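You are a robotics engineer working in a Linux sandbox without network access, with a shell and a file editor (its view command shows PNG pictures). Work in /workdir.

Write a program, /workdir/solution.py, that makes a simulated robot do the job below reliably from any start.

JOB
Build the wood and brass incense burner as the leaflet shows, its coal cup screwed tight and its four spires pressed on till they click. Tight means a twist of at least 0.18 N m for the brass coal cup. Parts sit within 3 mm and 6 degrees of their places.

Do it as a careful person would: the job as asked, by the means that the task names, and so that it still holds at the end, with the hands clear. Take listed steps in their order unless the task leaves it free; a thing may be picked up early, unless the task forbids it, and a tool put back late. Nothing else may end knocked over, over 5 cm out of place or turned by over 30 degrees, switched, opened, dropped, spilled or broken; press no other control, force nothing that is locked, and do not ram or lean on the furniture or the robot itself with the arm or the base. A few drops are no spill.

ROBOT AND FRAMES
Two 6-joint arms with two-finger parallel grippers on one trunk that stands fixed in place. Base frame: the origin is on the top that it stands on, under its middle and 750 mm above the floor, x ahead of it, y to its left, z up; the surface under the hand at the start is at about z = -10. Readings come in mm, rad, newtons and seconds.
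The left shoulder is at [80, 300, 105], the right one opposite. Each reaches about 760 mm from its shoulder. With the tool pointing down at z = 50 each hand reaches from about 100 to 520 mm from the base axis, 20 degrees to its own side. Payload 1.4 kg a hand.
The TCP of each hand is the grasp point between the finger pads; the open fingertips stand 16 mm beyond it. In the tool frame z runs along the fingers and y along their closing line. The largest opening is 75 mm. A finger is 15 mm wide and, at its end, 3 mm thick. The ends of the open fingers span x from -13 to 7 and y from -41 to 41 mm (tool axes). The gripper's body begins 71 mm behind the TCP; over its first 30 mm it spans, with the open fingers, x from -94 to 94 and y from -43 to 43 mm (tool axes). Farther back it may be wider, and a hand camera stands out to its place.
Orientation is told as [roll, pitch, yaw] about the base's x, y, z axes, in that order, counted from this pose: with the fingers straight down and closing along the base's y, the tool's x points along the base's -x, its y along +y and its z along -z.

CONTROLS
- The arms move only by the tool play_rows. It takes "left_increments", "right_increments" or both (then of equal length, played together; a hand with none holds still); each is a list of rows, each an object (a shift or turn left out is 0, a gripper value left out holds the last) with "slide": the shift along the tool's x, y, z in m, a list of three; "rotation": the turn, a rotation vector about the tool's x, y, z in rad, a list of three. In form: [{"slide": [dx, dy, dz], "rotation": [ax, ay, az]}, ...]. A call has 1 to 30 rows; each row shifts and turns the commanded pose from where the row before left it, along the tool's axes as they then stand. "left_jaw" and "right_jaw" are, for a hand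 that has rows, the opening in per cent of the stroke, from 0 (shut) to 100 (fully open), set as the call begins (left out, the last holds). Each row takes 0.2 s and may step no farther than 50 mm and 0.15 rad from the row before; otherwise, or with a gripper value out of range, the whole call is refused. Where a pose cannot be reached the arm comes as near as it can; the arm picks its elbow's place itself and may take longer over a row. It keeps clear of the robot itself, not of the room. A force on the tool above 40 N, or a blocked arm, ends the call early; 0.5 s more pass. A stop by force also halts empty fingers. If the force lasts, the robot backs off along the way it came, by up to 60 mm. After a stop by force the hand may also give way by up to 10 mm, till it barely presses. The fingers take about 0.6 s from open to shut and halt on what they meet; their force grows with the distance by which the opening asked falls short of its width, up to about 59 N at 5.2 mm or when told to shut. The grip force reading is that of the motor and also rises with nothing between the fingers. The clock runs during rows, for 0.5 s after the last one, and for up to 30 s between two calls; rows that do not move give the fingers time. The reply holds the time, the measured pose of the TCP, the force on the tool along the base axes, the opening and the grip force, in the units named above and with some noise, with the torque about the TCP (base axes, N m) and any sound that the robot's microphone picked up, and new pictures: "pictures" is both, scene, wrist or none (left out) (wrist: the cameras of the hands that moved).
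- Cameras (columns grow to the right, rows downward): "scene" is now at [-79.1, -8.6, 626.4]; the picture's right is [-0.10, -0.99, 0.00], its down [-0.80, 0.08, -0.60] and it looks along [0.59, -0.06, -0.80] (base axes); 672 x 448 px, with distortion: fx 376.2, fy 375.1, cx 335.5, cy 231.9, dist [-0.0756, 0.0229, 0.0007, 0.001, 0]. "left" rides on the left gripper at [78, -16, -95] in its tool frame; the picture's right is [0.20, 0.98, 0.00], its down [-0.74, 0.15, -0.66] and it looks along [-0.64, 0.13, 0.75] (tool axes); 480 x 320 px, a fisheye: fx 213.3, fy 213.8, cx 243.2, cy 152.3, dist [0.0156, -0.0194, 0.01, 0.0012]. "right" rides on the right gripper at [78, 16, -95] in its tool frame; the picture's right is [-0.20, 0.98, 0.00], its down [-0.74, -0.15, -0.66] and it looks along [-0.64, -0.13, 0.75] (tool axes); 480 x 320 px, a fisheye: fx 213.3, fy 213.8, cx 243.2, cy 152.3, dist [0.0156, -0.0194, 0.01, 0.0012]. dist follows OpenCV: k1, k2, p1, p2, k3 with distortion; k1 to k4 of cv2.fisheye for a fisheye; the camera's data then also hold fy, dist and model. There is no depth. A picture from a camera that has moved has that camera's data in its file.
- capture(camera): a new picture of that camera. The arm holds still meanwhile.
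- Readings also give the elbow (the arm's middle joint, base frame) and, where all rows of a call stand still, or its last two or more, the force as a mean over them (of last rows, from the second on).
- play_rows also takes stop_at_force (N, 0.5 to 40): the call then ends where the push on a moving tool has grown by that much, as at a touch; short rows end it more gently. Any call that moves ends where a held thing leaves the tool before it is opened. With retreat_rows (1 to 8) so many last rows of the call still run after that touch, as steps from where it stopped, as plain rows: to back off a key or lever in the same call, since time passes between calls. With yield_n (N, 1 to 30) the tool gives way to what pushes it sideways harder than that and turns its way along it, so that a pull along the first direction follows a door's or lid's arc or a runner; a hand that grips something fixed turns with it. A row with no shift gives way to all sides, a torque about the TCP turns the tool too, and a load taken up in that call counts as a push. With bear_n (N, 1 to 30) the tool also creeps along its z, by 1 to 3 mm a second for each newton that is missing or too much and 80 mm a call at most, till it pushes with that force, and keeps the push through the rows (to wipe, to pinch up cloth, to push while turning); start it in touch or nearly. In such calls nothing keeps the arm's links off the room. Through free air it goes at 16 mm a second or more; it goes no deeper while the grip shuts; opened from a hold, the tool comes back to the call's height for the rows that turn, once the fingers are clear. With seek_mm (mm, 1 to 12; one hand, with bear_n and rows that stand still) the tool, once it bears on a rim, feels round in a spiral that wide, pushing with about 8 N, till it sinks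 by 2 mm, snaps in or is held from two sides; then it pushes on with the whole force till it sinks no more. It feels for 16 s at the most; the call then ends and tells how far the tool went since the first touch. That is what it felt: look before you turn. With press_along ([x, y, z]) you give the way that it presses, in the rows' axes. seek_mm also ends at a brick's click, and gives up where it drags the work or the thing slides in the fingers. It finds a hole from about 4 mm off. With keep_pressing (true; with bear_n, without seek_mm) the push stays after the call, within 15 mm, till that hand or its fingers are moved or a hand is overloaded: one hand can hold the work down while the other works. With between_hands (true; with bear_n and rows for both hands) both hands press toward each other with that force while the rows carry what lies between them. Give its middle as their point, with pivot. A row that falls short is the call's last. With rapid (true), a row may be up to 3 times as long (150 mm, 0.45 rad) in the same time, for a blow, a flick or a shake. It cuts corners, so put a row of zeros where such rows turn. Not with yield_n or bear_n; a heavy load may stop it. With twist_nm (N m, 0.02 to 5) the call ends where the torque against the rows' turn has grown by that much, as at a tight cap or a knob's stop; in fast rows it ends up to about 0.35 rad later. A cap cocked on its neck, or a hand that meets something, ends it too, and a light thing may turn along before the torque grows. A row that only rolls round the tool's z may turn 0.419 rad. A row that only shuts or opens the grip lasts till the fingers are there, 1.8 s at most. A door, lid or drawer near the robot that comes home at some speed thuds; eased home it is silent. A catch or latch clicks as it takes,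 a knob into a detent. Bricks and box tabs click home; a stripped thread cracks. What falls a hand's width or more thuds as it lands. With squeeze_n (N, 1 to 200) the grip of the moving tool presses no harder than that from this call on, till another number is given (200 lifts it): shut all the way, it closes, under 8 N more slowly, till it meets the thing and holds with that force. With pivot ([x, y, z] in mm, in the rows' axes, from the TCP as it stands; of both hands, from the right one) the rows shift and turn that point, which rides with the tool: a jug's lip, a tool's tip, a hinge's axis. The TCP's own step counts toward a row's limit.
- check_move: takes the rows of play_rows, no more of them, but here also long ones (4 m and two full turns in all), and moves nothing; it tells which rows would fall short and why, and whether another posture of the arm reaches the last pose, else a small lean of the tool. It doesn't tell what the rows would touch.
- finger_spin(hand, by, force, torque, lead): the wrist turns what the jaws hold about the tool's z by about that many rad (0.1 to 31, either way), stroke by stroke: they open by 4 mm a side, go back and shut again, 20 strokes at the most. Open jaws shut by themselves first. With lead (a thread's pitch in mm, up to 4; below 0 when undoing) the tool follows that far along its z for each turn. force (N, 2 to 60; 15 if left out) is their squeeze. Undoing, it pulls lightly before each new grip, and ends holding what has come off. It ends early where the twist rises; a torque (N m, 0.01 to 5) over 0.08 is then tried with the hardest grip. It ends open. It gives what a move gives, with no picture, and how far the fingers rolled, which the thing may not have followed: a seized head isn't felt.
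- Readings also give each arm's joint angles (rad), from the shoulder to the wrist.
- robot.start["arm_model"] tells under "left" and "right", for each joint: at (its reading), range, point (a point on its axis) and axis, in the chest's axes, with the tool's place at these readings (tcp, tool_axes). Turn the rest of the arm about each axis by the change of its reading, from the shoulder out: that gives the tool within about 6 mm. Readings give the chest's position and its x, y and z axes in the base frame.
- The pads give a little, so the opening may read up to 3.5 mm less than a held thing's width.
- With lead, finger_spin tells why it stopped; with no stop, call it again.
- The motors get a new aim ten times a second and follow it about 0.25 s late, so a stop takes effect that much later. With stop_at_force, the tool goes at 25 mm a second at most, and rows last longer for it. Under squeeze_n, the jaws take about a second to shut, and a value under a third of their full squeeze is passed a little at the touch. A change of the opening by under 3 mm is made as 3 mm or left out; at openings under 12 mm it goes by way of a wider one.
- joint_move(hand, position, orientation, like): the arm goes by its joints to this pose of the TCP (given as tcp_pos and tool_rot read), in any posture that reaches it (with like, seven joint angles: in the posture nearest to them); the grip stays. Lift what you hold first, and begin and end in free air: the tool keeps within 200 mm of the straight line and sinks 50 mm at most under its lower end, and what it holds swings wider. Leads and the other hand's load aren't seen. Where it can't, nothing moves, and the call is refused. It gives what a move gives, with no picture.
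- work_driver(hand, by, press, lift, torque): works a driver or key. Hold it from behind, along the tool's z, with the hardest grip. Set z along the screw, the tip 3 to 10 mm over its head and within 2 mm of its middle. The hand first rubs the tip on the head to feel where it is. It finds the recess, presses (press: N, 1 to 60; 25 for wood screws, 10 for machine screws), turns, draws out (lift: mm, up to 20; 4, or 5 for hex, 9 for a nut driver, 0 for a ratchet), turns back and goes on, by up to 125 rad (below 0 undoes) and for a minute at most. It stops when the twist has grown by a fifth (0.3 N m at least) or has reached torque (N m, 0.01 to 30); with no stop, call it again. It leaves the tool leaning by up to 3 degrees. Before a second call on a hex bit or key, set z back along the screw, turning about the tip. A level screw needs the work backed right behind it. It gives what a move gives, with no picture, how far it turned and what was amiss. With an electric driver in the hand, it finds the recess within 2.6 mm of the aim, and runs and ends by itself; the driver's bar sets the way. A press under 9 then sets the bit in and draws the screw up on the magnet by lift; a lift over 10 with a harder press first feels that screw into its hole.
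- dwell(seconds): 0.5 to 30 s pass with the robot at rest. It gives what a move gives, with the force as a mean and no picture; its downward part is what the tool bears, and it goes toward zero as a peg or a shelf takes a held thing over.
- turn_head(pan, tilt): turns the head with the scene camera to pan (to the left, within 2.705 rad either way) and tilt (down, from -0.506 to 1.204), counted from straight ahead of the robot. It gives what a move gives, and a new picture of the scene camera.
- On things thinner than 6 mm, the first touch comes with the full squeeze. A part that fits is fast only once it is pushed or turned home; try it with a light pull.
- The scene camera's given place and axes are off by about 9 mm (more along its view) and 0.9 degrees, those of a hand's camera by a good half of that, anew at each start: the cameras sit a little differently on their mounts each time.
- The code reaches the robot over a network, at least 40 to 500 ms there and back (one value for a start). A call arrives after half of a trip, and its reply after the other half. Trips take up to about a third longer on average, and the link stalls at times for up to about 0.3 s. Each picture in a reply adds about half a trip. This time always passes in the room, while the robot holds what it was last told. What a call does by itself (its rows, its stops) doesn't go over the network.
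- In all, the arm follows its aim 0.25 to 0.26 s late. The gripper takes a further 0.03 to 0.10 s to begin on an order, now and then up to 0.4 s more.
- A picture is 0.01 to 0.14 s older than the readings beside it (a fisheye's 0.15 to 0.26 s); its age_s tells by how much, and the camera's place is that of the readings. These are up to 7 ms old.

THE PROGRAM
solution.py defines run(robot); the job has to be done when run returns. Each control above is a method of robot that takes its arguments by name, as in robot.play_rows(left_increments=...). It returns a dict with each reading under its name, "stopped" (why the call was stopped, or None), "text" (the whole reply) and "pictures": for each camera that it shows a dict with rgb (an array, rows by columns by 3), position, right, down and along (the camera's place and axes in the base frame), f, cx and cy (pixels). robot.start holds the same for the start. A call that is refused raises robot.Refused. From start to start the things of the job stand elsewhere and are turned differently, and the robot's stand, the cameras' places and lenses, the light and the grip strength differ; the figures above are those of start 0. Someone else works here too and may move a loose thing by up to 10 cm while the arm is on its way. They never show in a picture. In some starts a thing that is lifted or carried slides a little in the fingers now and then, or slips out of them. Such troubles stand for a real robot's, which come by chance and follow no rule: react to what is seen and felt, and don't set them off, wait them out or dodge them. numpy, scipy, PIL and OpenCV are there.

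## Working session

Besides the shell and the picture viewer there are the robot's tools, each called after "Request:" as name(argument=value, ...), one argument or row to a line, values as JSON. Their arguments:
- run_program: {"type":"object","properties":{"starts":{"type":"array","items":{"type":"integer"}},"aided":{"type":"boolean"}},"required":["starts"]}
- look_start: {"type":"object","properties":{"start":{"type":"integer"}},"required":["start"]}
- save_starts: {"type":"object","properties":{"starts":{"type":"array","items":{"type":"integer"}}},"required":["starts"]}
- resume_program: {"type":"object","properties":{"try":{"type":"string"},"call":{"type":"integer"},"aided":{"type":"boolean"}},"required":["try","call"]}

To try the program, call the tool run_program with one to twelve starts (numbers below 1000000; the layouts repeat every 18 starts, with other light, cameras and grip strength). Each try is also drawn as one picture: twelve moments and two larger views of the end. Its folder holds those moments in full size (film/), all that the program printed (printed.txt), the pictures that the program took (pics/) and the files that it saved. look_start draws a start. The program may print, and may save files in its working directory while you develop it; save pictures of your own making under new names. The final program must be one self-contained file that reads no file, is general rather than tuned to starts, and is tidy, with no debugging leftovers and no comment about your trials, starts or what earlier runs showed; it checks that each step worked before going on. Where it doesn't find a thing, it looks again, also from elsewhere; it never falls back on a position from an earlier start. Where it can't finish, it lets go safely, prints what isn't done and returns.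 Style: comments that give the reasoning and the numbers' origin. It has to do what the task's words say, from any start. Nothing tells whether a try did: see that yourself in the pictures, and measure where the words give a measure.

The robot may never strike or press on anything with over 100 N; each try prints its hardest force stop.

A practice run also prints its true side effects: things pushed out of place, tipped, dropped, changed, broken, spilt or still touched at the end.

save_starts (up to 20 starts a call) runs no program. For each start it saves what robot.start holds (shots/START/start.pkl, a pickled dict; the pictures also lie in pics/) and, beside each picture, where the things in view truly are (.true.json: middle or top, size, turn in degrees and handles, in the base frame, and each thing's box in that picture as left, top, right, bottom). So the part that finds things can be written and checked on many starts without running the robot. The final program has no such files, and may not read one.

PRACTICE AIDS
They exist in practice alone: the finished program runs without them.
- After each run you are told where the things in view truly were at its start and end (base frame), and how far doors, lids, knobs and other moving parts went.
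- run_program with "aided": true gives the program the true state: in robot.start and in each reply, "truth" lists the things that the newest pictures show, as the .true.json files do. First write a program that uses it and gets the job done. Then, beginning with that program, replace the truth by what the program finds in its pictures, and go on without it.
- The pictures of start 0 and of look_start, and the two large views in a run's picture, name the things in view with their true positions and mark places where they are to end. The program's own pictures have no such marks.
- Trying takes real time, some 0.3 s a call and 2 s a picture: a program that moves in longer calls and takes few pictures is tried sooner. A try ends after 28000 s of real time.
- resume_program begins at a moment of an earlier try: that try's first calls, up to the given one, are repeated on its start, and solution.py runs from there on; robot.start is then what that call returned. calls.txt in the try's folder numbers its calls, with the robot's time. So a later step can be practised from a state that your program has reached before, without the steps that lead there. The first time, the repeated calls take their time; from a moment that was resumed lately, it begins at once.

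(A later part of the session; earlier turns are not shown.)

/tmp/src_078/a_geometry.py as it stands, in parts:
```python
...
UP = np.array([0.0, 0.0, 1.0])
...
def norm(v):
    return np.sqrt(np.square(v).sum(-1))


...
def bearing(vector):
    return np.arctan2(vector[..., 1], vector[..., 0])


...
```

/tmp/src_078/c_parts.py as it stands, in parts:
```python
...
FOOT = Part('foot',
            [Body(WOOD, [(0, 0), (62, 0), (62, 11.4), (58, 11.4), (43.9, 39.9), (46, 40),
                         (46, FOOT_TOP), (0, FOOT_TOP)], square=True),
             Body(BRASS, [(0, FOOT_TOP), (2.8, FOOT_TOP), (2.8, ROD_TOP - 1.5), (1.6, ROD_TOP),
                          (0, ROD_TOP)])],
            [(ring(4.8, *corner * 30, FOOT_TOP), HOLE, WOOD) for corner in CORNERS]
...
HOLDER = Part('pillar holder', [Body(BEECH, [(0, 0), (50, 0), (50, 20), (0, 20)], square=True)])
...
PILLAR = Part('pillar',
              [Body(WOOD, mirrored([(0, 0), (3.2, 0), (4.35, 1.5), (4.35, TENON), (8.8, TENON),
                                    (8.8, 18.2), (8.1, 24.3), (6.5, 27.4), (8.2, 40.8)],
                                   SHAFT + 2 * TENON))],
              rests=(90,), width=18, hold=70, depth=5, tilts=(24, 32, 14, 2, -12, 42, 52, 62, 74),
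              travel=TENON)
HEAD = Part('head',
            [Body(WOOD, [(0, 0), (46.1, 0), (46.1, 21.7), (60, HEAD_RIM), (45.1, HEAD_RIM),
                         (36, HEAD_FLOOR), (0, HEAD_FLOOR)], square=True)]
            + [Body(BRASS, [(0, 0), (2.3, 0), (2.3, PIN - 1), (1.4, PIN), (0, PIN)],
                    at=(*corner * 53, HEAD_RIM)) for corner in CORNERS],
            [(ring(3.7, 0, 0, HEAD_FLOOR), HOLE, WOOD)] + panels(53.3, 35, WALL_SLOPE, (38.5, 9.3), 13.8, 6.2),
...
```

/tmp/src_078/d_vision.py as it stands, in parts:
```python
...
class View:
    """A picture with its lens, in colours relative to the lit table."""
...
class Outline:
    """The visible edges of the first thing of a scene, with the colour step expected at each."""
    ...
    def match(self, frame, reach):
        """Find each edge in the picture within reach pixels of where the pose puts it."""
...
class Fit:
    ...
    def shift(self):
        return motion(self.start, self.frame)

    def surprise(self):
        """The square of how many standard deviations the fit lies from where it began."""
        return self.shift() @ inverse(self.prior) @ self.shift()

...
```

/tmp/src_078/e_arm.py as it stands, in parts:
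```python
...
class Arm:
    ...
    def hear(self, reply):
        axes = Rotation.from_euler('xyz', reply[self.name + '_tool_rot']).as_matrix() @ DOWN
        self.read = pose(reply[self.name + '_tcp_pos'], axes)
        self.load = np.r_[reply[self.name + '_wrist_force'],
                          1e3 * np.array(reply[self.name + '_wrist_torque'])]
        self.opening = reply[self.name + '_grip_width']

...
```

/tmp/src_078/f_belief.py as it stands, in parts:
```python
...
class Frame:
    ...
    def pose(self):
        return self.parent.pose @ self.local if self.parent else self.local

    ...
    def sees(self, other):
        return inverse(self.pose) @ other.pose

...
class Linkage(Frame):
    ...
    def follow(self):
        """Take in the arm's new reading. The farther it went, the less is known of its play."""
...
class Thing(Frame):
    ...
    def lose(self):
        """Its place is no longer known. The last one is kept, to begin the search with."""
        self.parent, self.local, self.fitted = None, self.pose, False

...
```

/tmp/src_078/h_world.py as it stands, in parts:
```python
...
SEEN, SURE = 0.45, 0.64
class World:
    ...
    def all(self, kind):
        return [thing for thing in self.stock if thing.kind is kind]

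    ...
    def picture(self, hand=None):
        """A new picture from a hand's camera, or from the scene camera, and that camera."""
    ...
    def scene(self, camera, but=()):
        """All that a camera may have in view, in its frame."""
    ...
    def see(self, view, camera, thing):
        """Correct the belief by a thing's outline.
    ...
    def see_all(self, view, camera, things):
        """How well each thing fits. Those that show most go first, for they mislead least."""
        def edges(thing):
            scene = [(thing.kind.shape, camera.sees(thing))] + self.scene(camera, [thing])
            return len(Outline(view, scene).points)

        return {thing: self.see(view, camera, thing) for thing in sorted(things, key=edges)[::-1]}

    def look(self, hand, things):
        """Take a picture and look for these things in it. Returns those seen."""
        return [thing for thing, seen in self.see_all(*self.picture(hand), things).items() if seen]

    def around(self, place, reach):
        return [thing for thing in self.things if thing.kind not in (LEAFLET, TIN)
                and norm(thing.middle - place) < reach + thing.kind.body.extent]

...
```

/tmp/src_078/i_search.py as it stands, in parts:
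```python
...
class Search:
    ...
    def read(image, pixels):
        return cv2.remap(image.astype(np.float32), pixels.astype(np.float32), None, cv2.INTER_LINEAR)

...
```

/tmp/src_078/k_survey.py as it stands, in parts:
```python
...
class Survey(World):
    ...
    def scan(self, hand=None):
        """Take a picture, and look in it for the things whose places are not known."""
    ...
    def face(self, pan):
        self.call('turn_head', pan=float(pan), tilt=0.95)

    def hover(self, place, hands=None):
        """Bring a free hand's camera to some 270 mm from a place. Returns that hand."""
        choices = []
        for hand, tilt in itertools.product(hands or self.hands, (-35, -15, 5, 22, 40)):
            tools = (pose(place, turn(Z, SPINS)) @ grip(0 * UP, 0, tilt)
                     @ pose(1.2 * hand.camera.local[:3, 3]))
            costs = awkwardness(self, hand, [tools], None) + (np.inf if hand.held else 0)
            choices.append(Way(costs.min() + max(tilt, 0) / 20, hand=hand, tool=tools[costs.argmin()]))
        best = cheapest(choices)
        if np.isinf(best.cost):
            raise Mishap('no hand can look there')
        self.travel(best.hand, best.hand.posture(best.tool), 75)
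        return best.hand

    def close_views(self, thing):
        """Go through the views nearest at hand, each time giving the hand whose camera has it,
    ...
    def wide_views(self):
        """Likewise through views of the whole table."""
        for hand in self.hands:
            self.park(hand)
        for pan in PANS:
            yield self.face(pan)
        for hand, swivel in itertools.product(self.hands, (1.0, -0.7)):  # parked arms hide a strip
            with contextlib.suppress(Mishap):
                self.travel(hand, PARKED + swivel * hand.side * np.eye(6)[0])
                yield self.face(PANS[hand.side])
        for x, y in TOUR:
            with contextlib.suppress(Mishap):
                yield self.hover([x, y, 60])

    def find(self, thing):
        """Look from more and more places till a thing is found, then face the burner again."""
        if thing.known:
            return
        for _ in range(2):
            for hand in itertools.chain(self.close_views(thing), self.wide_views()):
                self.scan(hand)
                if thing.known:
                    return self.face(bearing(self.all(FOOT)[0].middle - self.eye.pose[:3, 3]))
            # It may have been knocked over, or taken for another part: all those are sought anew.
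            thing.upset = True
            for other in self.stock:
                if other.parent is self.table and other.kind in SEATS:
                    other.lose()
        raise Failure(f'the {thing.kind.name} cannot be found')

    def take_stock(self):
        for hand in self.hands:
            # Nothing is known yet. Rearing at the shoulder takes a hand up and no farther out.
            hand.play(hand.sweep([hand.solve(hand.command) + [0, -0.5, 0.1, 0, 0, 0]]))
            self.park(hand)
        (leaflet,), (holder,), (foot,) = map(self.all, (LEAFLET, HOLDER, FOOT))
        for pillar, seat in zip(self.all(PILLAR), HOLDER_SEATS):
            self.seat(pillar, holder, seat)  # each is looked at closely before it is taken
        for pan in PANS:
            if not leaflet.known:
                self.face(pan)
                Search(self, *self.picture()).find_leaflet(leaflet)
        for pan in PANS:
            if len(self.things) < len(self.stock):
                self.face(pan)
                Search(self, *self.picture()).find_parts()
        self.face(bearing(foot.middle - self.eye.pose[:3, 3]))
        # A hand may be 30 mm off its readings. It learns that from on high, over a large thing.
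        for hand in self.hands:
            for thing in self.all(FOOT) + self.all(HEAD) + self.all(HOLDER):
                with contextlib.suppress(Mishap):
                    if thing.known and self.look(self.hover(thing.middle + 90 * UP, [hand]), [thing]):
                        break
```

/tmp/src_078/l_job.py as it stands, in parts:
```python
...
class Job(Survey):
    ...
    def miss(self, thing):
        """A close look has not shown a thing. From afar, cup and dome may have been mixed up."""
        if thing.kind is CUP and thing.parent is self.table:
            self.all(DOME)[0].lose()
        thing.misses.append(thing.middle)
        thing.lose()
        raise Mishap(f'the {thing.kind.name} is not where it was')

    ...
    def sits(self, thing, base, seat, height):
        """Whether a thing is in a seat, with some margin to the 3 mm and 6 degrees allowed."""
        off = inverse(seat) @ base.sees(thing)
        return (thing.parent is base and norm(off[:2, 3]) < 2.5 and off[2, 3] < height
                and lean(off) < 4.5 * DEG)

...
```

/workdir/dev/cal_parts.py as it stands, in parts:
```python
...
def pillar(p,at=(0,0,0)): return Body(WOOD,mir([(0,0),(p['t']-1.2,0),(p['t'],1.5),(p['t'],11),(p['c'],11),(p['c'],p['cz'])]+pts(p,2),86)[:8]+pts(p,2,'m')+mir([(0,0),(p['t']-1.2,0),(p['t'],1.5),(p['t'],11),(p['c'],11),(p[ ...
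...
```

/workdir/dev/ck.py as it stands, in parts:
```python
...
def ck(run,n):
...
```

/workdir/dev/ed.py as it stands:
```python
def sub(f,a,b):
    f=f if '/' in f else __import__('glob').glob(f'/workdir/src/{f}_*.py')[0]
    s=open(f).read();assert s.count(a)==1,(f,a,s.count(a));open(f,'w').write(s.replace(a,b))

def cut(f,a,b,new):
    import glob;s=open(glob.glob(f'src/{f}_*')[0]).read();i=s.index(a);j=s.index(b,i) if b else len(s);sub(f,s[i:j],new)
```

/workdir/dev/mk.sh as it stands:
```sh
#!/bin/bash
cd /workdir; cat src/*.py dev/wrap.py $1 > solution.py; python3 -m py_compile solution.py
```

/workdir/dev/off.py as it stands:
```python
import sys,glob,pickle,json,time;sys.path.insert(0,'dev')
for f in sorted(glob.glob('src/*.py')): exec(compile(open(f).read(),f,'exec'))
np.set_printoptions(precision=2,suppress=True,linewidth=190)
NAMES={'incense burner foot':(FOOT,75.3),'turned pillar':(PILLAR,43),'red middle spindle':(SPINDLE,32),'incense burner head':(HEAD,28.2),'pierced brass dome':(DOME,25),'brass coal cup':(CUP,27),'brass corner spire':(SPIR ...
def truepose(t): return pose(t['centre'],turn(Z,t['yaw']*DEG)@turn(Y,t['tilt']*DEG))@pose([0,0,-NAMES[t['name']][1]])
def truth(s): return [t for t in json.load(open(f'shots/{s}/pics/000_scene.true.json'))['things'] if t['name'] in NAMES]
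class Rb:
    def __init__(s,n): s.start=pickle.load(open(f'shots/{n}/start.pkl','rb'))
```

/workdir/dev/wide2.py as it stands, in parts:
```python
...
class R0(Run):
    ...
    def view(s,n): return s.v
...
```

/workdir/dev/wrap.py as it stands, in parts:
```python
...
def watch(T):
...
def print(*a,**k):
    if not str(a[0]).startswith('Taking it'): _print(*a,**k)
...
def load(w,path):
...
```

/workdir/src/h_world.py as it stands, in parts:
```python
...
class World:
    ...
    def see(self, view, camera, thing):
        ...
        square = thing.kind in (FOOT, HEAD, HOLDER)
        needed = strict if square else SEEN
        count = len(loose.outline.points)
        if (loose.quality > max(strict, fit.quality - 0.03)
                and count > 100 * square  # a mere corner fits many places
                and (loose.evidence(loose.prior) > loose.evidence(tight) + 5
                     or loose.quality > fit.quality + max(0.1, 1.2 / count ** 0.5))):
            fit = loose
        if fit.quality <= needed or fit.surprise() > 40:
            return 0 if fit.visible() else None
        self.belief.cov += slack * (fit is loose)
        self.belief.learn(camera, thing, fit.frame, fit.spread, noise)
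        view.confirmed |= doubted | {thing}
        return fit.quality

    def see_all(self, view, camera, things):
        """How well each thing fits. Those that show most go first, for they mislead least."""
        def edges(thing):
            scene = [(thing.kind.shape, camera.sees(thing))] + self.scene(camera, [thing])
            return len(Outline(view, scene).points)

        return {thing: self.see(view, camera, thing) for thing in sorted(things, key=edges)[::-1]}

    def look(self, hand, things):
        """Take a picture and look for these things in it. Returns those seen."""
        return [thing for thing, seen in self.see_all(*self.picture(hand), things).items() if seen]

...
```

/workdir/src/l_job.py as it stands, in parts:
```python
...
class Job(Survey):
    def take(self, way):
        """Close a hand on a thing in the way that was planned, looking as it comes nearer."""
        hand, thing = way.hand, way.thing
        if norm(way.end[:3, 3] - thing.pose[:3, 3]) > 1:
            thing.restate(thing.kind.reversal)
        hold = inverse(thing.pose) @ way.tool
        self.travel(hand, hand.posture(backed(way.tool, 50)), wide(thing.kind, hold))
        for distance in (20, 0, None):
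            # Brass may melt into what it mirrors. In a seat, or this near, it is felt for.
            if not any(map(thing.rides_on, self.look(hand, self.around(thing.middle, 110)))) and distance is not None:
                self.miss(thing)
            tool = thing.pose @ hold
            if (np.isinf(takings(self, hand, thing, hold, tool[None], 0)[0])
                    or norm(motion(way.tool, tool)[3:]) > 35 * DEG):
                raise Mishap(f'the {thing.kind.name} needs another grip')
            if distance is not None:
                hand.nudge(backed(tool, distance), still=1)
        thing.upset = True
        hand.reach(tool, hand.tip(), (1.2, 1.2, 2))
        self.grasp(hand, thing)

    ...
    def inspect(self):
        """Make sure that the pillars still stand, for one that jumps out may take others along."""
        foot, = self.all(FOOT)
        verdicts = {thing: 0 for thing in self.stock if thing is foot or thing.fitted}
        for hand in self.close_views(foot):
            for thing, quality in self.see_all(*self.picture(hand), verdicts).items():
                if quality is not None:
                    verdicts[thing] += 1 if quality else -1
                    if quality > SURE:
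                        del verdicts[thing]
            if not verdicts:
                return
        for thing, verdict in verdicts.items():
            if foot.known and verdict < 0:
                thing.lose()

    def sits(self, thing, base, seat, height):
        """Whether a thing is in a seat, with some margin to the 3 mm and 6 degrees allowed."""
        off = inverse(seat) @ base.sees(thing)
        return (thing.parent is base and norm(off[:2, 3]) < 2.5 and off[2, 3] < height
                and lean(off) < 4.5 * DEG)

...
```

```bash
cd /workdir && cat src/f_belief.py src/i_search.py
```

```text
# --------------------------------------------------------------------------------------
# What is where. Arms and cameras are off by far more than the fits allow, so one Kalman
# filter estimates their errors together with the poses of all things.
# --------------------------------------------------------------------------------------

def variances(shifts, degrees):
    """The covariance of a small motion, from its standard deviations."""
    return np.diag(np.r_[np.ones(3) * shifts, np.ones(3) * degrees * DEG] ** 2)


def restated(spread, frame):
    """The covariance of a pose's small motion, restated for that of its parent."""
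    return adjoint(frame) @ spread @ adjoint(frame).T


class Belief:
    """The joint covariance of the errors of all frames."""

    def __init__(self):
        self.frames, self.cov = [], np.zeros((0, 0))

    def add(self, frame, spread):
        self.frames.append(frame)
        self.cov = np.pad(self.cov, (0, len(spread)))
        frame.slot = slice(len(self.cov) - len(spread), len(self.cov))
        self.cov[frame.slot, frame.slot] = spread

    def slopes(self, a, b):
        """The small motion of frame b, as seen from a, that each error gives."""
        return adjoint(inverse(b.pose)) @ (b.slopes() - a.slopes())

    def spread(self, a, b):
        slopes = self.slopes(a, b)
        return slopes @ self.cov @ slopes.T

    def chain(self, a, b):
        """The frames whose errors change the pose of b as seen from a."""
        slopes = self.slopes(a, b)
        return {frame for frame in self.frames if abs(slopes[:, frame.slot]).max() > 1e-6}

    def slack(self, frames):
        """What mishaps to these frames would add to the covariance."""
        return block_diag(*[frame.slack * (frame in frames) for frame in self.frames])

    def learn(self, a, b, found, after, noise):
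        """Take in a fit of b's pose seen from a, which narrowed spread + noise down to after."""
        illusion = np.zeros(6)  # the share of the surprise that is put down to the fit itself
        for _ in range(3):  # the slopes change a little as the frames move
            slopes = self.slopes(a, b)
            before = slopes @ self.cov @ slopes.T + noise
            gain = self.cov @ slopes.T @ inverse(before)
            surprise = motion(nudged(a.sees(b), illusion), found)
            illusion += noise @ inverse(before) @ surprise
            for frame in self.frames:
                frame.correct(gain[frame.slot] @ surprise)
        self.cov -= gain @ (before - after) @ gain.T
        self.cov = (self.cov + self.cov.T) / 2

    def tie(self, a, b, misses):
        """Take in that misses(b's pose seen from a), in standard deviations, are about zero."""
        values = np.array([misses(nudged(a.sees(b), step)) for step in 1e-5 * np.eye(7, 6)])
        slopes = (values[:6] - values[6]).T / 1e-5 @ self.slopes(a, b)
        gain = self.cov @ slopes.T @ inverse(slopes @ self.cov @ slopes.T + np.eye(len(slopes)))
        for frame in self.frames:
            frame.correct(-gain[frame.slot] @ values[6])
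        self.cov -= gain @ slopes @ self.cov


class Frame:
    """An uncertain pose that rides on its parent, if it has one.

    Its slack is the covariance of a mishap that may have moved it unnoticed."""

    def __init__(self, belief, parent, local, spread):
        self.belief, self.parent, self.local, self.slack = belief, parent, local, 0 * spread
        belief.add(self, spread)

    @property
    def pose(self):
        return self.parent.pose @ self.local if self.parent else self.local

    def rides_on(self, other):
        return self is other or bool(self.parent) and self.parent.rides_on(other)

    def sees(self, other):
        return inverse(self.pose) @ other.pose

    def own_slopes(self):
        return adjoint(self.pose)

    def slopes(self):
        """Its small motion about the base's origin for each error of the belief."""
        slopes = self.parent.slopes() if self.parent else np.zeros((6, len(self.belief.cov)))
        slopes[:, self.slot] = self.own_slopes()
        return slopes

    def correct(self, error):
        self.local = nudged(self.local, error)

    def loosen(self, spread):
        self.belief.cov[self.slot, self.slot] += spread

    def put(self, parent, local, spread):
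        """Forget where it was."""
        self.parent, self.local = parent, local
        self.belief.cov[self.slot] = self.belief.cov[:, self.slot] = 0
        self.loosen(spread)

    def attach(self, parent):
        """From now on it rides on another frame, with all the doubt that lies between them."""
        change = np.eye(len(self.belief.cov))
        change[self.slot] = self.belief.slopes(parent, self)
        self.belief.cov = change @ self.belief.cov @ change.T
        self.parent, self.local = parent, parent.sees(self)


class Linkage(Frame):
    """An arm's end on its stand. Each joint is off its reading by a fixed offset, by a sag
    that grows with the lever of the hand's weight, and by play that changes as it moves."""

    OFFSET = np.array([1.5, 1.5, 1.5, 2.5, 2.5, 2.5]) * DEG
    SAG = np.array([0.01, 0.6, 0.6, 1.0, 1.0, 0.01]) * DEG  # for 300 mm of lever
    PLAY = np.array([0.12, 0.12, 0.12, 0.22, 0.22, 0.22]) * DEG

    def __init__(self, belief, arm):
        self.arm, self.errors = arm, np.zeros((3, 6))
        self.angles = arm.solve(arm.read)
        stand = Frame(belief, None, pose(arm.base), variances(4, [1, 1, 0.01]))
        spread = np.diag(np.r_[self.OFFSET, self.SAG, self.PLAY] ** 2)
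        super().__init__(belief, stand, shifted(arm.read, -arm.base), spread)
        self.slack = np.diag(np.r_[2 * self.PLAY, np.zeros(6), 2 * self.PLAY] ** 2)

    def levers(self, angles):
        *links, tool = self.arm.chain(angles)
        weight = apply(tool, [-44, 0, -120])  # the gripper's motor
        return np.stack([np.cross(link[..., :3, joint[0]], weight - link[..., :3, 3])[..., 2]
                         for link, joint in zip(links, JOINTS)], -1) / 300

    def bend(self, angles):
        """What the joints truly stand at, beyond these readings."""
        offset, sag, play = self.errors
        return offset + sag * self.levers(angles) + play

    def own_slopes(self):
        joints = (adjoint(self.parent.pose @ pose(self.local[:3, 3]))
                  @ self.arm.jacobian(self.angles + self.bend(self.angles)))
        return np.hstack([joints, joints * self.levers(self.angles), joints])

    def correct(self, error):
        self.errors += error.reshape(3, 6)
        self.local = shifted(self.arm.chain(self.angles + self.bend(self.angles))[-1], -self.arm.base)

    def follow(self):
        """Take in the arm's new reading. The farther it went, the less is known of its play."""
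        angles = self.arm.solve(self.arm.read)
        kept = np.exp(-norm(angles - self.angles) / 0.25)
        self.angles, cov = angles, self.belief.cov
        play = slice(self.slot.stop - 6, self.slot.stop)
        cov[play] *= kept
        cov[:, play] *= kept
        cov[play, play] += np.diag((1 - kept ** 2) * self.PLAY ** 2)
        self.errors[2] *= kept
        self.correct(np.zeros(18))


class Thing(Frame):
    """A thing of some kind. It has no parent as long as its place is not known."""

    def __init__(self, belief, kind):
        super().__init__(belief, None, pose(), variances(1, 1))
        self.kind, self.fitted = kind, False
        self.upset = False  # whether it may lie in another way than the usual one
        self.misses = []  # the places where a close look did not show it

    @property
    def known(self):
        return self.parent.known if isinstance(self.parent, Thing) else bool(self.parent)

    @property
    def middle(self):
        return apply(self.pose, self.kind.body.middle)

    def level(self, shift, degrees, unevenness=0.01):
        """The covariance of its sliding and turning on a level face."""
        return restated(variances([shift, shift, unevenness], [unevenness, unevenness, degrees]),
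                        inverse(self.pose) @ pose(self.middle))

    def missed(self, place):
        """How often a close look has not shown it near a place."""
        return sum(norm((place - at)[:2]) < 25 for at in self.misses)

    def lose(self):
        """Its place is no longer known. The last one is kept, to begin the search with."""
        self.parent, self.local, self.fitted = None, self.pose, False

    def restate(self, change):
        """Take it to lie another way round, with the same doubts about its place."""
        slopes = np.eye(len(self.belief.cov))
        slopes[self.slot, self.slot] = adjoint(inverse(change))
        self.belief.cov = slopes @ self.belief.cov @ slopes.T
        self.local, self.slack = self.local @ change, restated(self.slack, inverse(change))


# --------------------------------------------------------------------------------------
# Search: finding things on the table by their colours and silhouettes.
# --------------------------------------------------------------------------------------

# A tint is the pair of logarithms of red over green and green over blue. The table's stays
# under 0.12, in shadow too. Each material's points its own way, within these degrees.
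HUES = {RED: (-5, 14), WOOD: (-30, 38), BEECH: (54, 58), BRASS: (65, 82)}
Sighting = collections.namedtuple('Sighting', 'score thing frame')


class Search:
    """Goes over one picture for the things whose places are not known."""

    def __init__(self, world, view, camera):
        self.world, self.view, self.camera = world, view, camera
        tint = -np.diff(np.log(view.colour + 0.04))
        self.hue, self.depth = bearing(tint) / DEG, norm(tint)
        self.mask()

    def mask(self):
        """Make the maps to match against. What arms or known things cover has no say in them."""
        grid = np.mgrid[:self.view.size[0]:2, :self.view.size[1]:2].T + 0.5
        pixels = grid.reshape(-1, 2)
        owner = trace(self.world.scene(self.camera), self.view.rays(pixels))[2]
        free = ((owner < 0) & self.view.shows(pixels, 0)).reshape(grid.shape[:2])
        self.free = cv2.erode(cv2.resize(free.astype(np.float32), self.view.size), None)
        # Dark wood pales where it shines, and the table has light stains: light needs more tint.
        light = self.view.colour[..., 1]
        self.coloured = (self.free * (abs(self.hue - 25) < 75)
                         * np.clip(self.depth / 0.12 / (0.3 + light) - 1, 0, 1))
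        self.bare = self.free * (self.depth < 0.2) * (light > DARK)
        # A pixel votes 1 for its own material and about 0 for another. The table votes -1,
        # but a grey that is too dark for it may be sheen on wood, and abstains.
        pale = (self.free - self.coloured) * np.clip((light - 0.3) / 0.15, 0, 1)
        self.votes = {}
        for material, hues in HUES.items():
            likeness = np.exp(-((self.hue - np.clip(self.hue, *hues)) / 11) ** 2)
            self.votes[material] = self.coloured * (1.1 * likeness - 0.1) - pale

    def pixels(self, points):
        """Where points, given in the table's frame, appear."""
        return self.view.pixels(apply(self.camera.sees(self.world.table), points))

    @staticmethod
    def read(image, pixels):
        return cv2.remap(image.astype(np.float32), pixels.astype(np.float32), None, cv2.INTER_LINEAR)

    def patches(self, image, height, radius, count=8):
        """The places in reach where a map, laid flat at a height, has a patch of some size."""
        x, y = np.mgrid[-200:900:4, -900:900:4]
        places = np.stack([x, y, np.full(x.shape, height)], -1)
        flat, bare = (self.read(each, self.pixels(places)) for each in (image, self.bare))
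        peaks = cv2.GaussianBlur(flat, (0, 0), radius / 6) - cv2.GaussianBlur(flat, (0, 0), radius / 3)
        found = ((peaks == ndimage.maximum_filter(peaks, 7)) & (peaks > 0.05)
                 & (cv2.GaussianBlur(bare, (0, 0), radius / 2) > 0.25)
                 & (np.hypot(x - 60, abs(y) - 300) < 750))
        return places[found][np.argsort(-peaks[found])[:count]]

    def find_leaflet(self, leaflet):
        """Its pictures are darker than the paper 45 mm to either side of each. It has to be
        found before the parts, or they might be taken for them."""
        best, most = None, 0.17
        offsets = np.mgrid[-20:21:5, -20:21:5, :1].reshape(3, -1, 1).transpose(1, 2, 0)
        for place in self.patches(self.coloured, LEAFLET_PRINT[0, 2], 35, 30):
            axes = turn(Z, bearing(place) + np.arange(-150, -29, 3) * DEG)
            frames = (pose(place + offsets, axes) @ pose(-LEAFLET_PRINT[0])).reshape(-1, 4, 4)
            left, *inked, right = (self.read(self.view.colour[..., 2], self.pixels(
                apply(frames, LEAFLET_PRINT + [x, 0, 0]))) for x in (-45, -12, 0, 12, 45))
            scores = np.clip(np.minimum(left, right) - inked, 0, 0.4).mean((0, 2))
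            if scores.max() > most:
                best, most = frames[scores.argmax()], scores.max()
        if best is not None:
            self.adopt(leaflet, best)

    def match(self, thing, frame):
        """Slide the silhouette of a thing, with all that it carries, to where it fits best."""
        seen = self.camera.sees(self.world.table) @ frame
        family = [(other.kind, seen @ thing.sees(other)) for other in self.world.stock
                  if other.rides_on(thing)]
        corners = np.vstack([self.view.pixels(apply(at, kind.skin)) for kind, at in family])
        low, high = corners.min(0), corners.max(0)
        step = max(0.7, (high - low).max() / 32)
        size = ((high - low) / step).astype(int)
        grid = low + step * np.mgrid[-16:size[0] + 17, -16:size[1] + 17].T
        inner = grid[9:-9, 9:-9]
        _, material, owner = (a.reshape(inner.shape[:2]) for a in trace(
            [(kind.shape, at) for kind, at in family], self.view.rays(inner.reshape(-1, 2))))
        gap = ndimage.distance_transform_edt(owner < 0)
        inside, rim = gap == 0, (gap > 1.5 / step) & (gap < 5.5)

        def total(image, where):
            return cv2.matchTemplate(self.read(image, grid), where.astype(np.float32), cv2.TM_CCORR)

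        scores = (sum(total(self.votes[m], material == m) for m in np.unique(material[inside]))
                  - total(self.coloured, rim) / 2)
        best = np.unravel_index(scores.argmax(), scores.shape)
        shown = total(self.free, inside)[best]
        # It has to be mostly in view, of the right colours, and mostly surrounded by our table.
        if (shown <= 0.7 * inside.sum() or scores[best] < 0.3 * shown
                or total(self.bare, rim)[best] < 0.55 * rim.sum()):
            return None
        middle = apply(frame, thing.kind.body.middle)
        eye = self.world.table.sees(self.camera)
        ray = eye[:3, :3] @ self.view.rays([self.pixels(middle) + step * np.subtract(best[::-1], 9)])[0]
        distance = (middle[2] - eye[2, 3]) / ray[2]
        return Sighting(scores[best] * (step * distance / self.view.focal[0]) ** 2, thing,
                        shifted(frame, eye[:3, 3] + distance * ray - middle))

    def sightings(self, thing):
        kind, table, scene = thing.kind, self.camera.sees(self.world.table), self.world.scene(self.camera)
        for rest in kind.rests[:None if thing.upset else 1]:
            headings = SPINS[::2] if rest else SPINS[:6] if kind.body.square else SPINS[:1]
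            # A square thing is taken to have turned least, so that its load stays where it is.
            frames = kind.resting(rest, bearing(thing.local[:3, 0]) + headings - 45 * DEG)
            height = apply(frames[0], kind.body.middle)[2]
            for place in self.patches(np.maximum(self.votes[kind.body.material], 0), height,
                                      0.6 * kind.body.extent):
                if not self.view.fisheye and thing.missed(place) > 1:
                    continue  # something else looks like it from afar
                found = [self.match(thing, frame) for frame in shifted(frames, place * [1, 1, 0])]
                # Silhouettes of kindred shapes differ by a tenth, so the edges have a say too.
                for score, _, frame in sorted(filter(None, found), key=lambda s: -s.score)[:3]:
                    spread = restated(variances([4, 4, 0.5], [0.5, 0.5, 10]),
                                      inverse(frame) @ pose(apply(frame, kind.body.middle)))
                    fit = Fit(self.view, [(kind.shape, table @ frame)] + scene, spread)
                    yield Sighting(score * (0.3 + fit.quality) * (1 if rest == kind.rests[0] else 0.8),
                                   thing, frame)

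    def find_parts(self):
        """Give each patch to the kind that explains most of it."""
        lost = {thing.kind: thing for thing in self.world.stock
                if not thing.parent and thing.kind is not LEAFLET}
        sightings = [sighting for thing in lost.values() for sighting in self.sightings(thing)]
        count = len(self.world.things)
        for _, like, frame in sorted(sightings, key=lambda sighting: -sighting.score):
            thing = next((thing for thing in self.world.all(like.kind) if not thing.parent), None)
            # The patch may be taken by now, and each find corrects the camera's pose a little.
            sighting = thing and self.match(thing, frame)
            if sighting:
                self.adopt(thing, sighting.frame)
        if len(self.world.things) > count:  # that may have freed the outline of a neighbour
            self.find_parts()

    def adopt(self, thing, frame):
        """Put a thing on the table where the picture shows it, unless its edges disagree."""
        world, last = self.world, thing.local
        thing.put(world.table, frame, variances(0.15, 0.15))
        thing.loosen(thing.level(50, 30))
        thing.slack = thing.level(10, 8)
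        shown, weights = self.camera.sees(thing), np.linalg.cholesky(inverse(thing.level(3, 8, 50))).T
        world.belief.tie(self.camera, thing, lambda seen: weights @ motion(shown, seen))
        quality = world.see(self.view, self.camera, thing)
        if not quality and (quality == 0 or self.view.fisheye):  # from afar it may be too small
            thing.parent, thing.local = None, last
        self.mask()
```

```bash
cd /workdir && cat dev/ck.py && cat > dev/t2.py <<'EOF'
exec(open('dev/ck.py').read())
import re
for d in sorted(glob.glob('runs/079*')):
    rec=pickle.load(open(d+'/rec.pkl','rb'))
    n0=min(int(re.findall(r'ck_(\d+)',f)[0]) for f in glob.glob(d+'/ck_*'))
    w=ck(d[5:],n0);o=[];view=None
    for n,(name,kw,r) in enumerate(rec[:30]):
        if name=='capture' and kw['camera']=='scene': view=View(r['pictures']['scene'])
        elif name=='capture':
            for h in w.hands: h.hear(rec[n-1][2]);h.linkage.follow()
            w.neck.local=view.given
            o.append([len(Outline(view,[(t.kind.shape,w.eye.sees(t))]+w.scene(w.eye,[t])).points) for t in w.all(FOOT)+w.all(HEAD)+w.all(HOLDER)])
    print(d,o)
EOF
python3 dev/t2.py
```

```text
exec(open('dev/off.py').read())
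KINDS=[k for k,_ in NAMES.values()]
def ck(run,n):
    d=glob.glob(f'runs/{run}*')[0]
    class R: start=pickle.load(open(d+'/start.pkl','rb'))
    w=Job(R);S=pickle.load(open(f'{d}/ck_{n}.pkl','rb'));fr=w.belief.frames
    for f,(p,k,v) in zip(fr,S['frames']): f.parent=None if p is None else fr[p];vars(f).update(v)
    w.belief.cov=S['cov'];w.setbacks=S['setbacks']
    for h,(c,l,t) in zip(w.hands,S['hands']): h.command,h.adrift,h.held=c,l,None if t is None else fr[t];h.read=c
    return w
runs/079_start124 [[465, 306, 0], [497, 0, 101], [497, 158, 101], [497, 156, 101], [497, 154, 101]]
runs/079_start125 [[579, 364, 157], [579, 209, 157], [579, 364, 157], [579, 143, 157]]
runs/079_start126 [[336, 304, 121], [334, 296, 121], [324, 0, 121], [360, 0, 121], [360, 0, 121], [363, 0, 121]]
runs/079_start127 [[570, 352, 103], [516, 178, 131], [0, 127, 0], [34, 168, 5], [124, 203, 32], [41, 175, 13]]
runs/079_start129 [[371, 352, 143], [373, 321, 143], [20, 335, 143], [0, 352, 143], [8, 352, 141]]
runs/079_start130 [[410, 419, 76], [627, 258, 118], [627, 419, 118], [627, 419, 118], [627, 419, 118]]
runs/079_start131 [[495, 400, 128], [563, 60, 133], [584, 400, 133], [584, 400, 133], [584, 400, 133]]Traceback (most recent call last):
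  File "/workdir/dev/t2.py", line 10, in <module>
    for h in w.hands: h.hear(rec[n-1][2]);h.linkage.follow()
                      ~~~~~~^^^^^^^^^^^^^
  File "src/e_arm.py", line 41, in hear
    axes = Rotation.from_euler('xyz', reply[self.name + '_tool_rot']).as_matrix() @ DOWN
                                      ~~~~~^^^^^^^^^^^^^^^^^^^^^^^^^
KeyError: 'left_tool_rot'
```

```bash
cd /workdir && cat > dev/t3.py <<'EOF'
import glob,re,pickle,numpy as np,collections
N={'pilla':'pillar','spind':'spindle','spire':'spire','foot':'foot','head':'head','holde':'holder','cup':'cup','dome':'dome','polis':'polish','leafl':'leaflet'}
R=collections.defaultdict(list)
for d in sorted(glob.glob('runs/0[4-7]*')):
    try: L=open(d+'/log.txt').read().split('\n');rec=pickle.load(open(d+'/rec.pkl','rb'))
    except Exception: continue
    if rec[0][2]['time_s']>0 or int(L[0].split()[0])>20: continue
    cam=None;last=''
    for l in L:
        m=re.match(r'(\d+) \S+\s+pic\d+ (\w):',l)
        if m: cam=m[2]
        m=re.match(r'(\d+) \S+ adopt ([a-z]+)(\d?) \[(.*)\] (\d+) True',l)
        if m:
            q=re.findall(m[2]+m[3]+r'\+(\d+)',last);p=np.array(m[4].split(),float);T=rec[int(m[1])][2].get('truth')
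            if T and q:
                T=T['things'] if isinstance(T,dict) else T
                ok=any(t['name'].endswith(N[m[2]]) and np.linalg.norm((p-t['centre'])[:2])<30 and (t['tilt']>30)==(int(m[5])>30) for t in T)
                R[m[2],'s' if cam=='s' else 'h',int(m[5])>30,ok].append(int(q[-1]))
        else: last=l
for k in sorted(R):
    v=sorted(R[k]);print(*k,len(v),v if len(v)<16 else (v[:8],v[len(v)//2],v[-3:]))
EOF
python3 dev/t3.py
```

```text
cup h False True 9 [43, 44, 62, 75, 76, 78, 81, 86, 86]
cup h True False 1 [86]
cup s False False 5 [53, 55, 79, 91, 94]
cup s False True 85 ([56, 57, 57, 60, 62, 63, 63, 63], 87, [100, 100, 100])
dome h False True 12 [66, 78, 83, 92, 95, 96, 96, 97, 98, 98, 98, 100]
dome s False False 3 [80, 80, 98]
dome s False True 83 ([77, 84, 87, 87, 87, 87, 88, 88], 98, [100, 100, 100])
dome s True False 1 [54]
foot h False True 1 [87]
foot s False False 2 [59, 73]
foot s False True 88 ([74, 76, 77, 79, 82, 82, 82, 83], 91, [95, 96, 97])
head h False True 7 [57, 72, 83, 87, 88, 93, 94]
head s False False 13 [25, 47, 61, 62, 63, 64, 72, 73, 80, 86, 88, 89, 90]
head s False True 76 ([24, 47, 54, 60, 63, 63, 64, 65], 85, [94, 94, 96])
holde s False False 85 ([71, 79, 80, 81, 82, 83, 83, 83], 95, [100, 100, 100])
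holde s False True 4 [98, 99, 100, 100]
leafl s False False 86 ([46, 62, 70, 71, 71, 71, 73, 73], 90, [95, 96, 96])
leafl s False True 3 [73, 81, 90]
pilla h True False 19 ([45, 46, 49, 49, 53, 59, 59, 60], 62, [77, 83, 86])
pilla h True True 5 [78, 93, 93, 93, 94]
pilla s True True 3 [91, 94, 97]
polis s False False 78 ([66, 66, 82, 85, 88, 89, 89, 89], 99, [100, 100, 100])
spind h True False 1 [68]
spind h True True 1 [52]
spind s False False 2 [96, 97]
spind s False True 87 ([87, 90, 91, 92, 92, 92, 93, 93], 97, [99, 100, 100])
spire h True True 23 ([62, 71, 78, 82, 84, 86, 87, 87], 93, [100, 100, 100])
spire s True False 8 [91, 96, 96, 97, 97, 98, 100, 100]
spire s True True 356 ([60, 64, 69, 69, 72, 72, 73, 74], 96, [100, 100, 100])
```

```bash
cd /workdir && cat > /tmp/e.py <<'EOF'
exec(open('dev/ed.py').read())
cut('h','    def see_all(','    def look(','''    def see_all(self, view, camera, things):
        """How well each thing fits. Those that show most go first, for they mislead least; but
        a pillar waits for its base, lest it be taken for its neighbour."""
        def rank(thing):
            scene = [(thing.kind.shape, camera.sees(thing))] + self.scene(camera, [thing])
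            return thing.kind is PILLAR, -len(Outline(view, scene).points)

        return {thing: self.see(view, camera, thing) for thing in sorted(things, key=rank)}

''')
sub('h','''        if fit.quality <= needed or fit.surprise() > 40:
''','''        # Pillars stand 52 mm apart or more, so beyond 24 it may be the next one that fits.
        twin = thing.kind is PILLAR and isinstance(thing.parent, Thing) and norm(fit.shift()[:2]) > 24
        if fit.quality <= needed or fit.surprise() > 40 or twin:
''')
sub('i','''        if not quality and (quality == 0 or self.view.fisheye):  # from afar it may be too small
''','''        # From afar a thing may be too small to tell. Any wooden edge fits half a pillar.
        if self.view.fisheye if quality is None else quality <= 0.75 * (thing.kind is PILLAR):
''')
cut('k','''        self.face(bearing(foot.middle - self.eye.pose[:3, 3]))
        # A hand may''',None,'''        for hand in self.hands:
            self.calibrate(hand)
        self.watch(foot)

    def calibrate(self, hand):
        """A hand may be 30 mm off its readings. It learns that from on high, over a large thing
        which the scene camera shows not to have been moved meanwhile."""
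        for thing in 2 * (self.all(FOOT) + self.all(HEAD) + self.all(HOLDER)):
            with contextlib.suppress(Mishap):
                if thing.known:
                    self.hover(thing.middle + 90 * UP, [hand])
                    self.watch(thing)
                    seen = self.see(*self.picture(), thing)
                    if seen == 0:
                        thing.lose()
                        self.scan()
                    elif seen and self.look(hand, [thing]):
                        return


''')
sub('k','''                    return self.face(bearing(self.all(FOOT)[0].middle - self.eye.pose[:3, 3]))''','''                    return self.watch(*self.all(FOOT))''')
sub('k','''    def hover(self''','''    def watch(self, thing):
        self.face(bearing(thing.middle - self.eye.pose[:3, 3]))

    def hover(self''')
sub('l','''            if not any(map(thing.rides_on, self.look(hand, self.around(thing.middle, 110)))) and distance is not None:
                self.miss(thing)
''','''            seen = self.look(hand, self.around(thing.middle, 110))
            if not any(map(thing.rides_on, seen)) and distance is not None:
                self.miss(thing.root)
''')
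sub('f','''    @property
    def known(self):
        return self.parent.known if isinstance(self.parent, Thing) else bool(self.parent)
''','''    @property
    def root(self):
        """The lowest of the things that it rides on, or else itself."""
        return self.parent.root if isinstance(self.parent, Thing) else self

    @property
    def known(self):
        return bool(self.root.parent)
''')
cut('l','''        verdicts = {thing: 0''','''    def sits(''','''        verdicts = {thing: 0 for thing in self.stock if thing is foot or thing.fitted}
        for hand in self.close_views(foot):
            qualities = self.see_all(*self.picture(hand), {foot: 0, **verdicts})
            for thing in list(verdicts):
                # Where the foot itself does not fit, nothing on it can.
                if qualities[thing] is not None and (thing is foot or qualities[foot]):
                    verdicts[thing] += 1 if qualities[thing] else -1
                    if qualities[thing] > SURE:
                        del verdicts[thing]
            if not verdicts:
                return
        for thing, verdict in verdicts.items():
            if foot.known and verdict < 0:
                thing.lose()

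''')
EOF
python3 /tmp/e.py && dev/mk.sh && grep -n "def take_stock" -A45 src/k_survey.py | tail -32
```

```text
114-            self.park(hand)
115-        (leaflet,), (holder,), (foot,) = map(self.all, (LEAFLET, HOLDER, FOOT))
116-        for pillar, seat in zip(self.all(PILLAR), HOLDER_SEATS):
117-            self.seat(pillar, holder, seat)  # each is looked at closely before it is taken
118-        for pan in PANS:
119-            if not leaflet.known:
120-                self.face(pan)
121-                Search(self, *self.picture()).find_leaflet(leaflet)
122-        for pan in PANS:
123-            if len(self.things) < len(self.stock):
124-                self.face(pan)
125-                Search(self, *self.picture()).find_parts()
126-        for hand in self.hands:
127-            self.calibrate(hand)
128-        self.watch(foot)
129-
130-    def calibrate(self, hand):
131-        """A hand may be 30 mm off its readings. It learns that from on high, over a large thing
132-        which the scene camera shows not to have been moved meanwhile."""
133-        for thing in 2 * (self.all(FOOT) + self.all(HEAD) + self.all(HOLDER)):
134-            with contextlib.suppress(Mishap):
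135-                if thing.known:
136-                    self.hover(thing.middle + 90 * UP, [hand])
137-                    self.watch(thing)
138-                    seen = self.see(*self.picture(), thing)
139-                    if seen == 0:
140-                        thing.lose()
141-                        self.scan()
142-                    elif seen and self.look(hand, [thing]):
143-                        return
144-
145-
```

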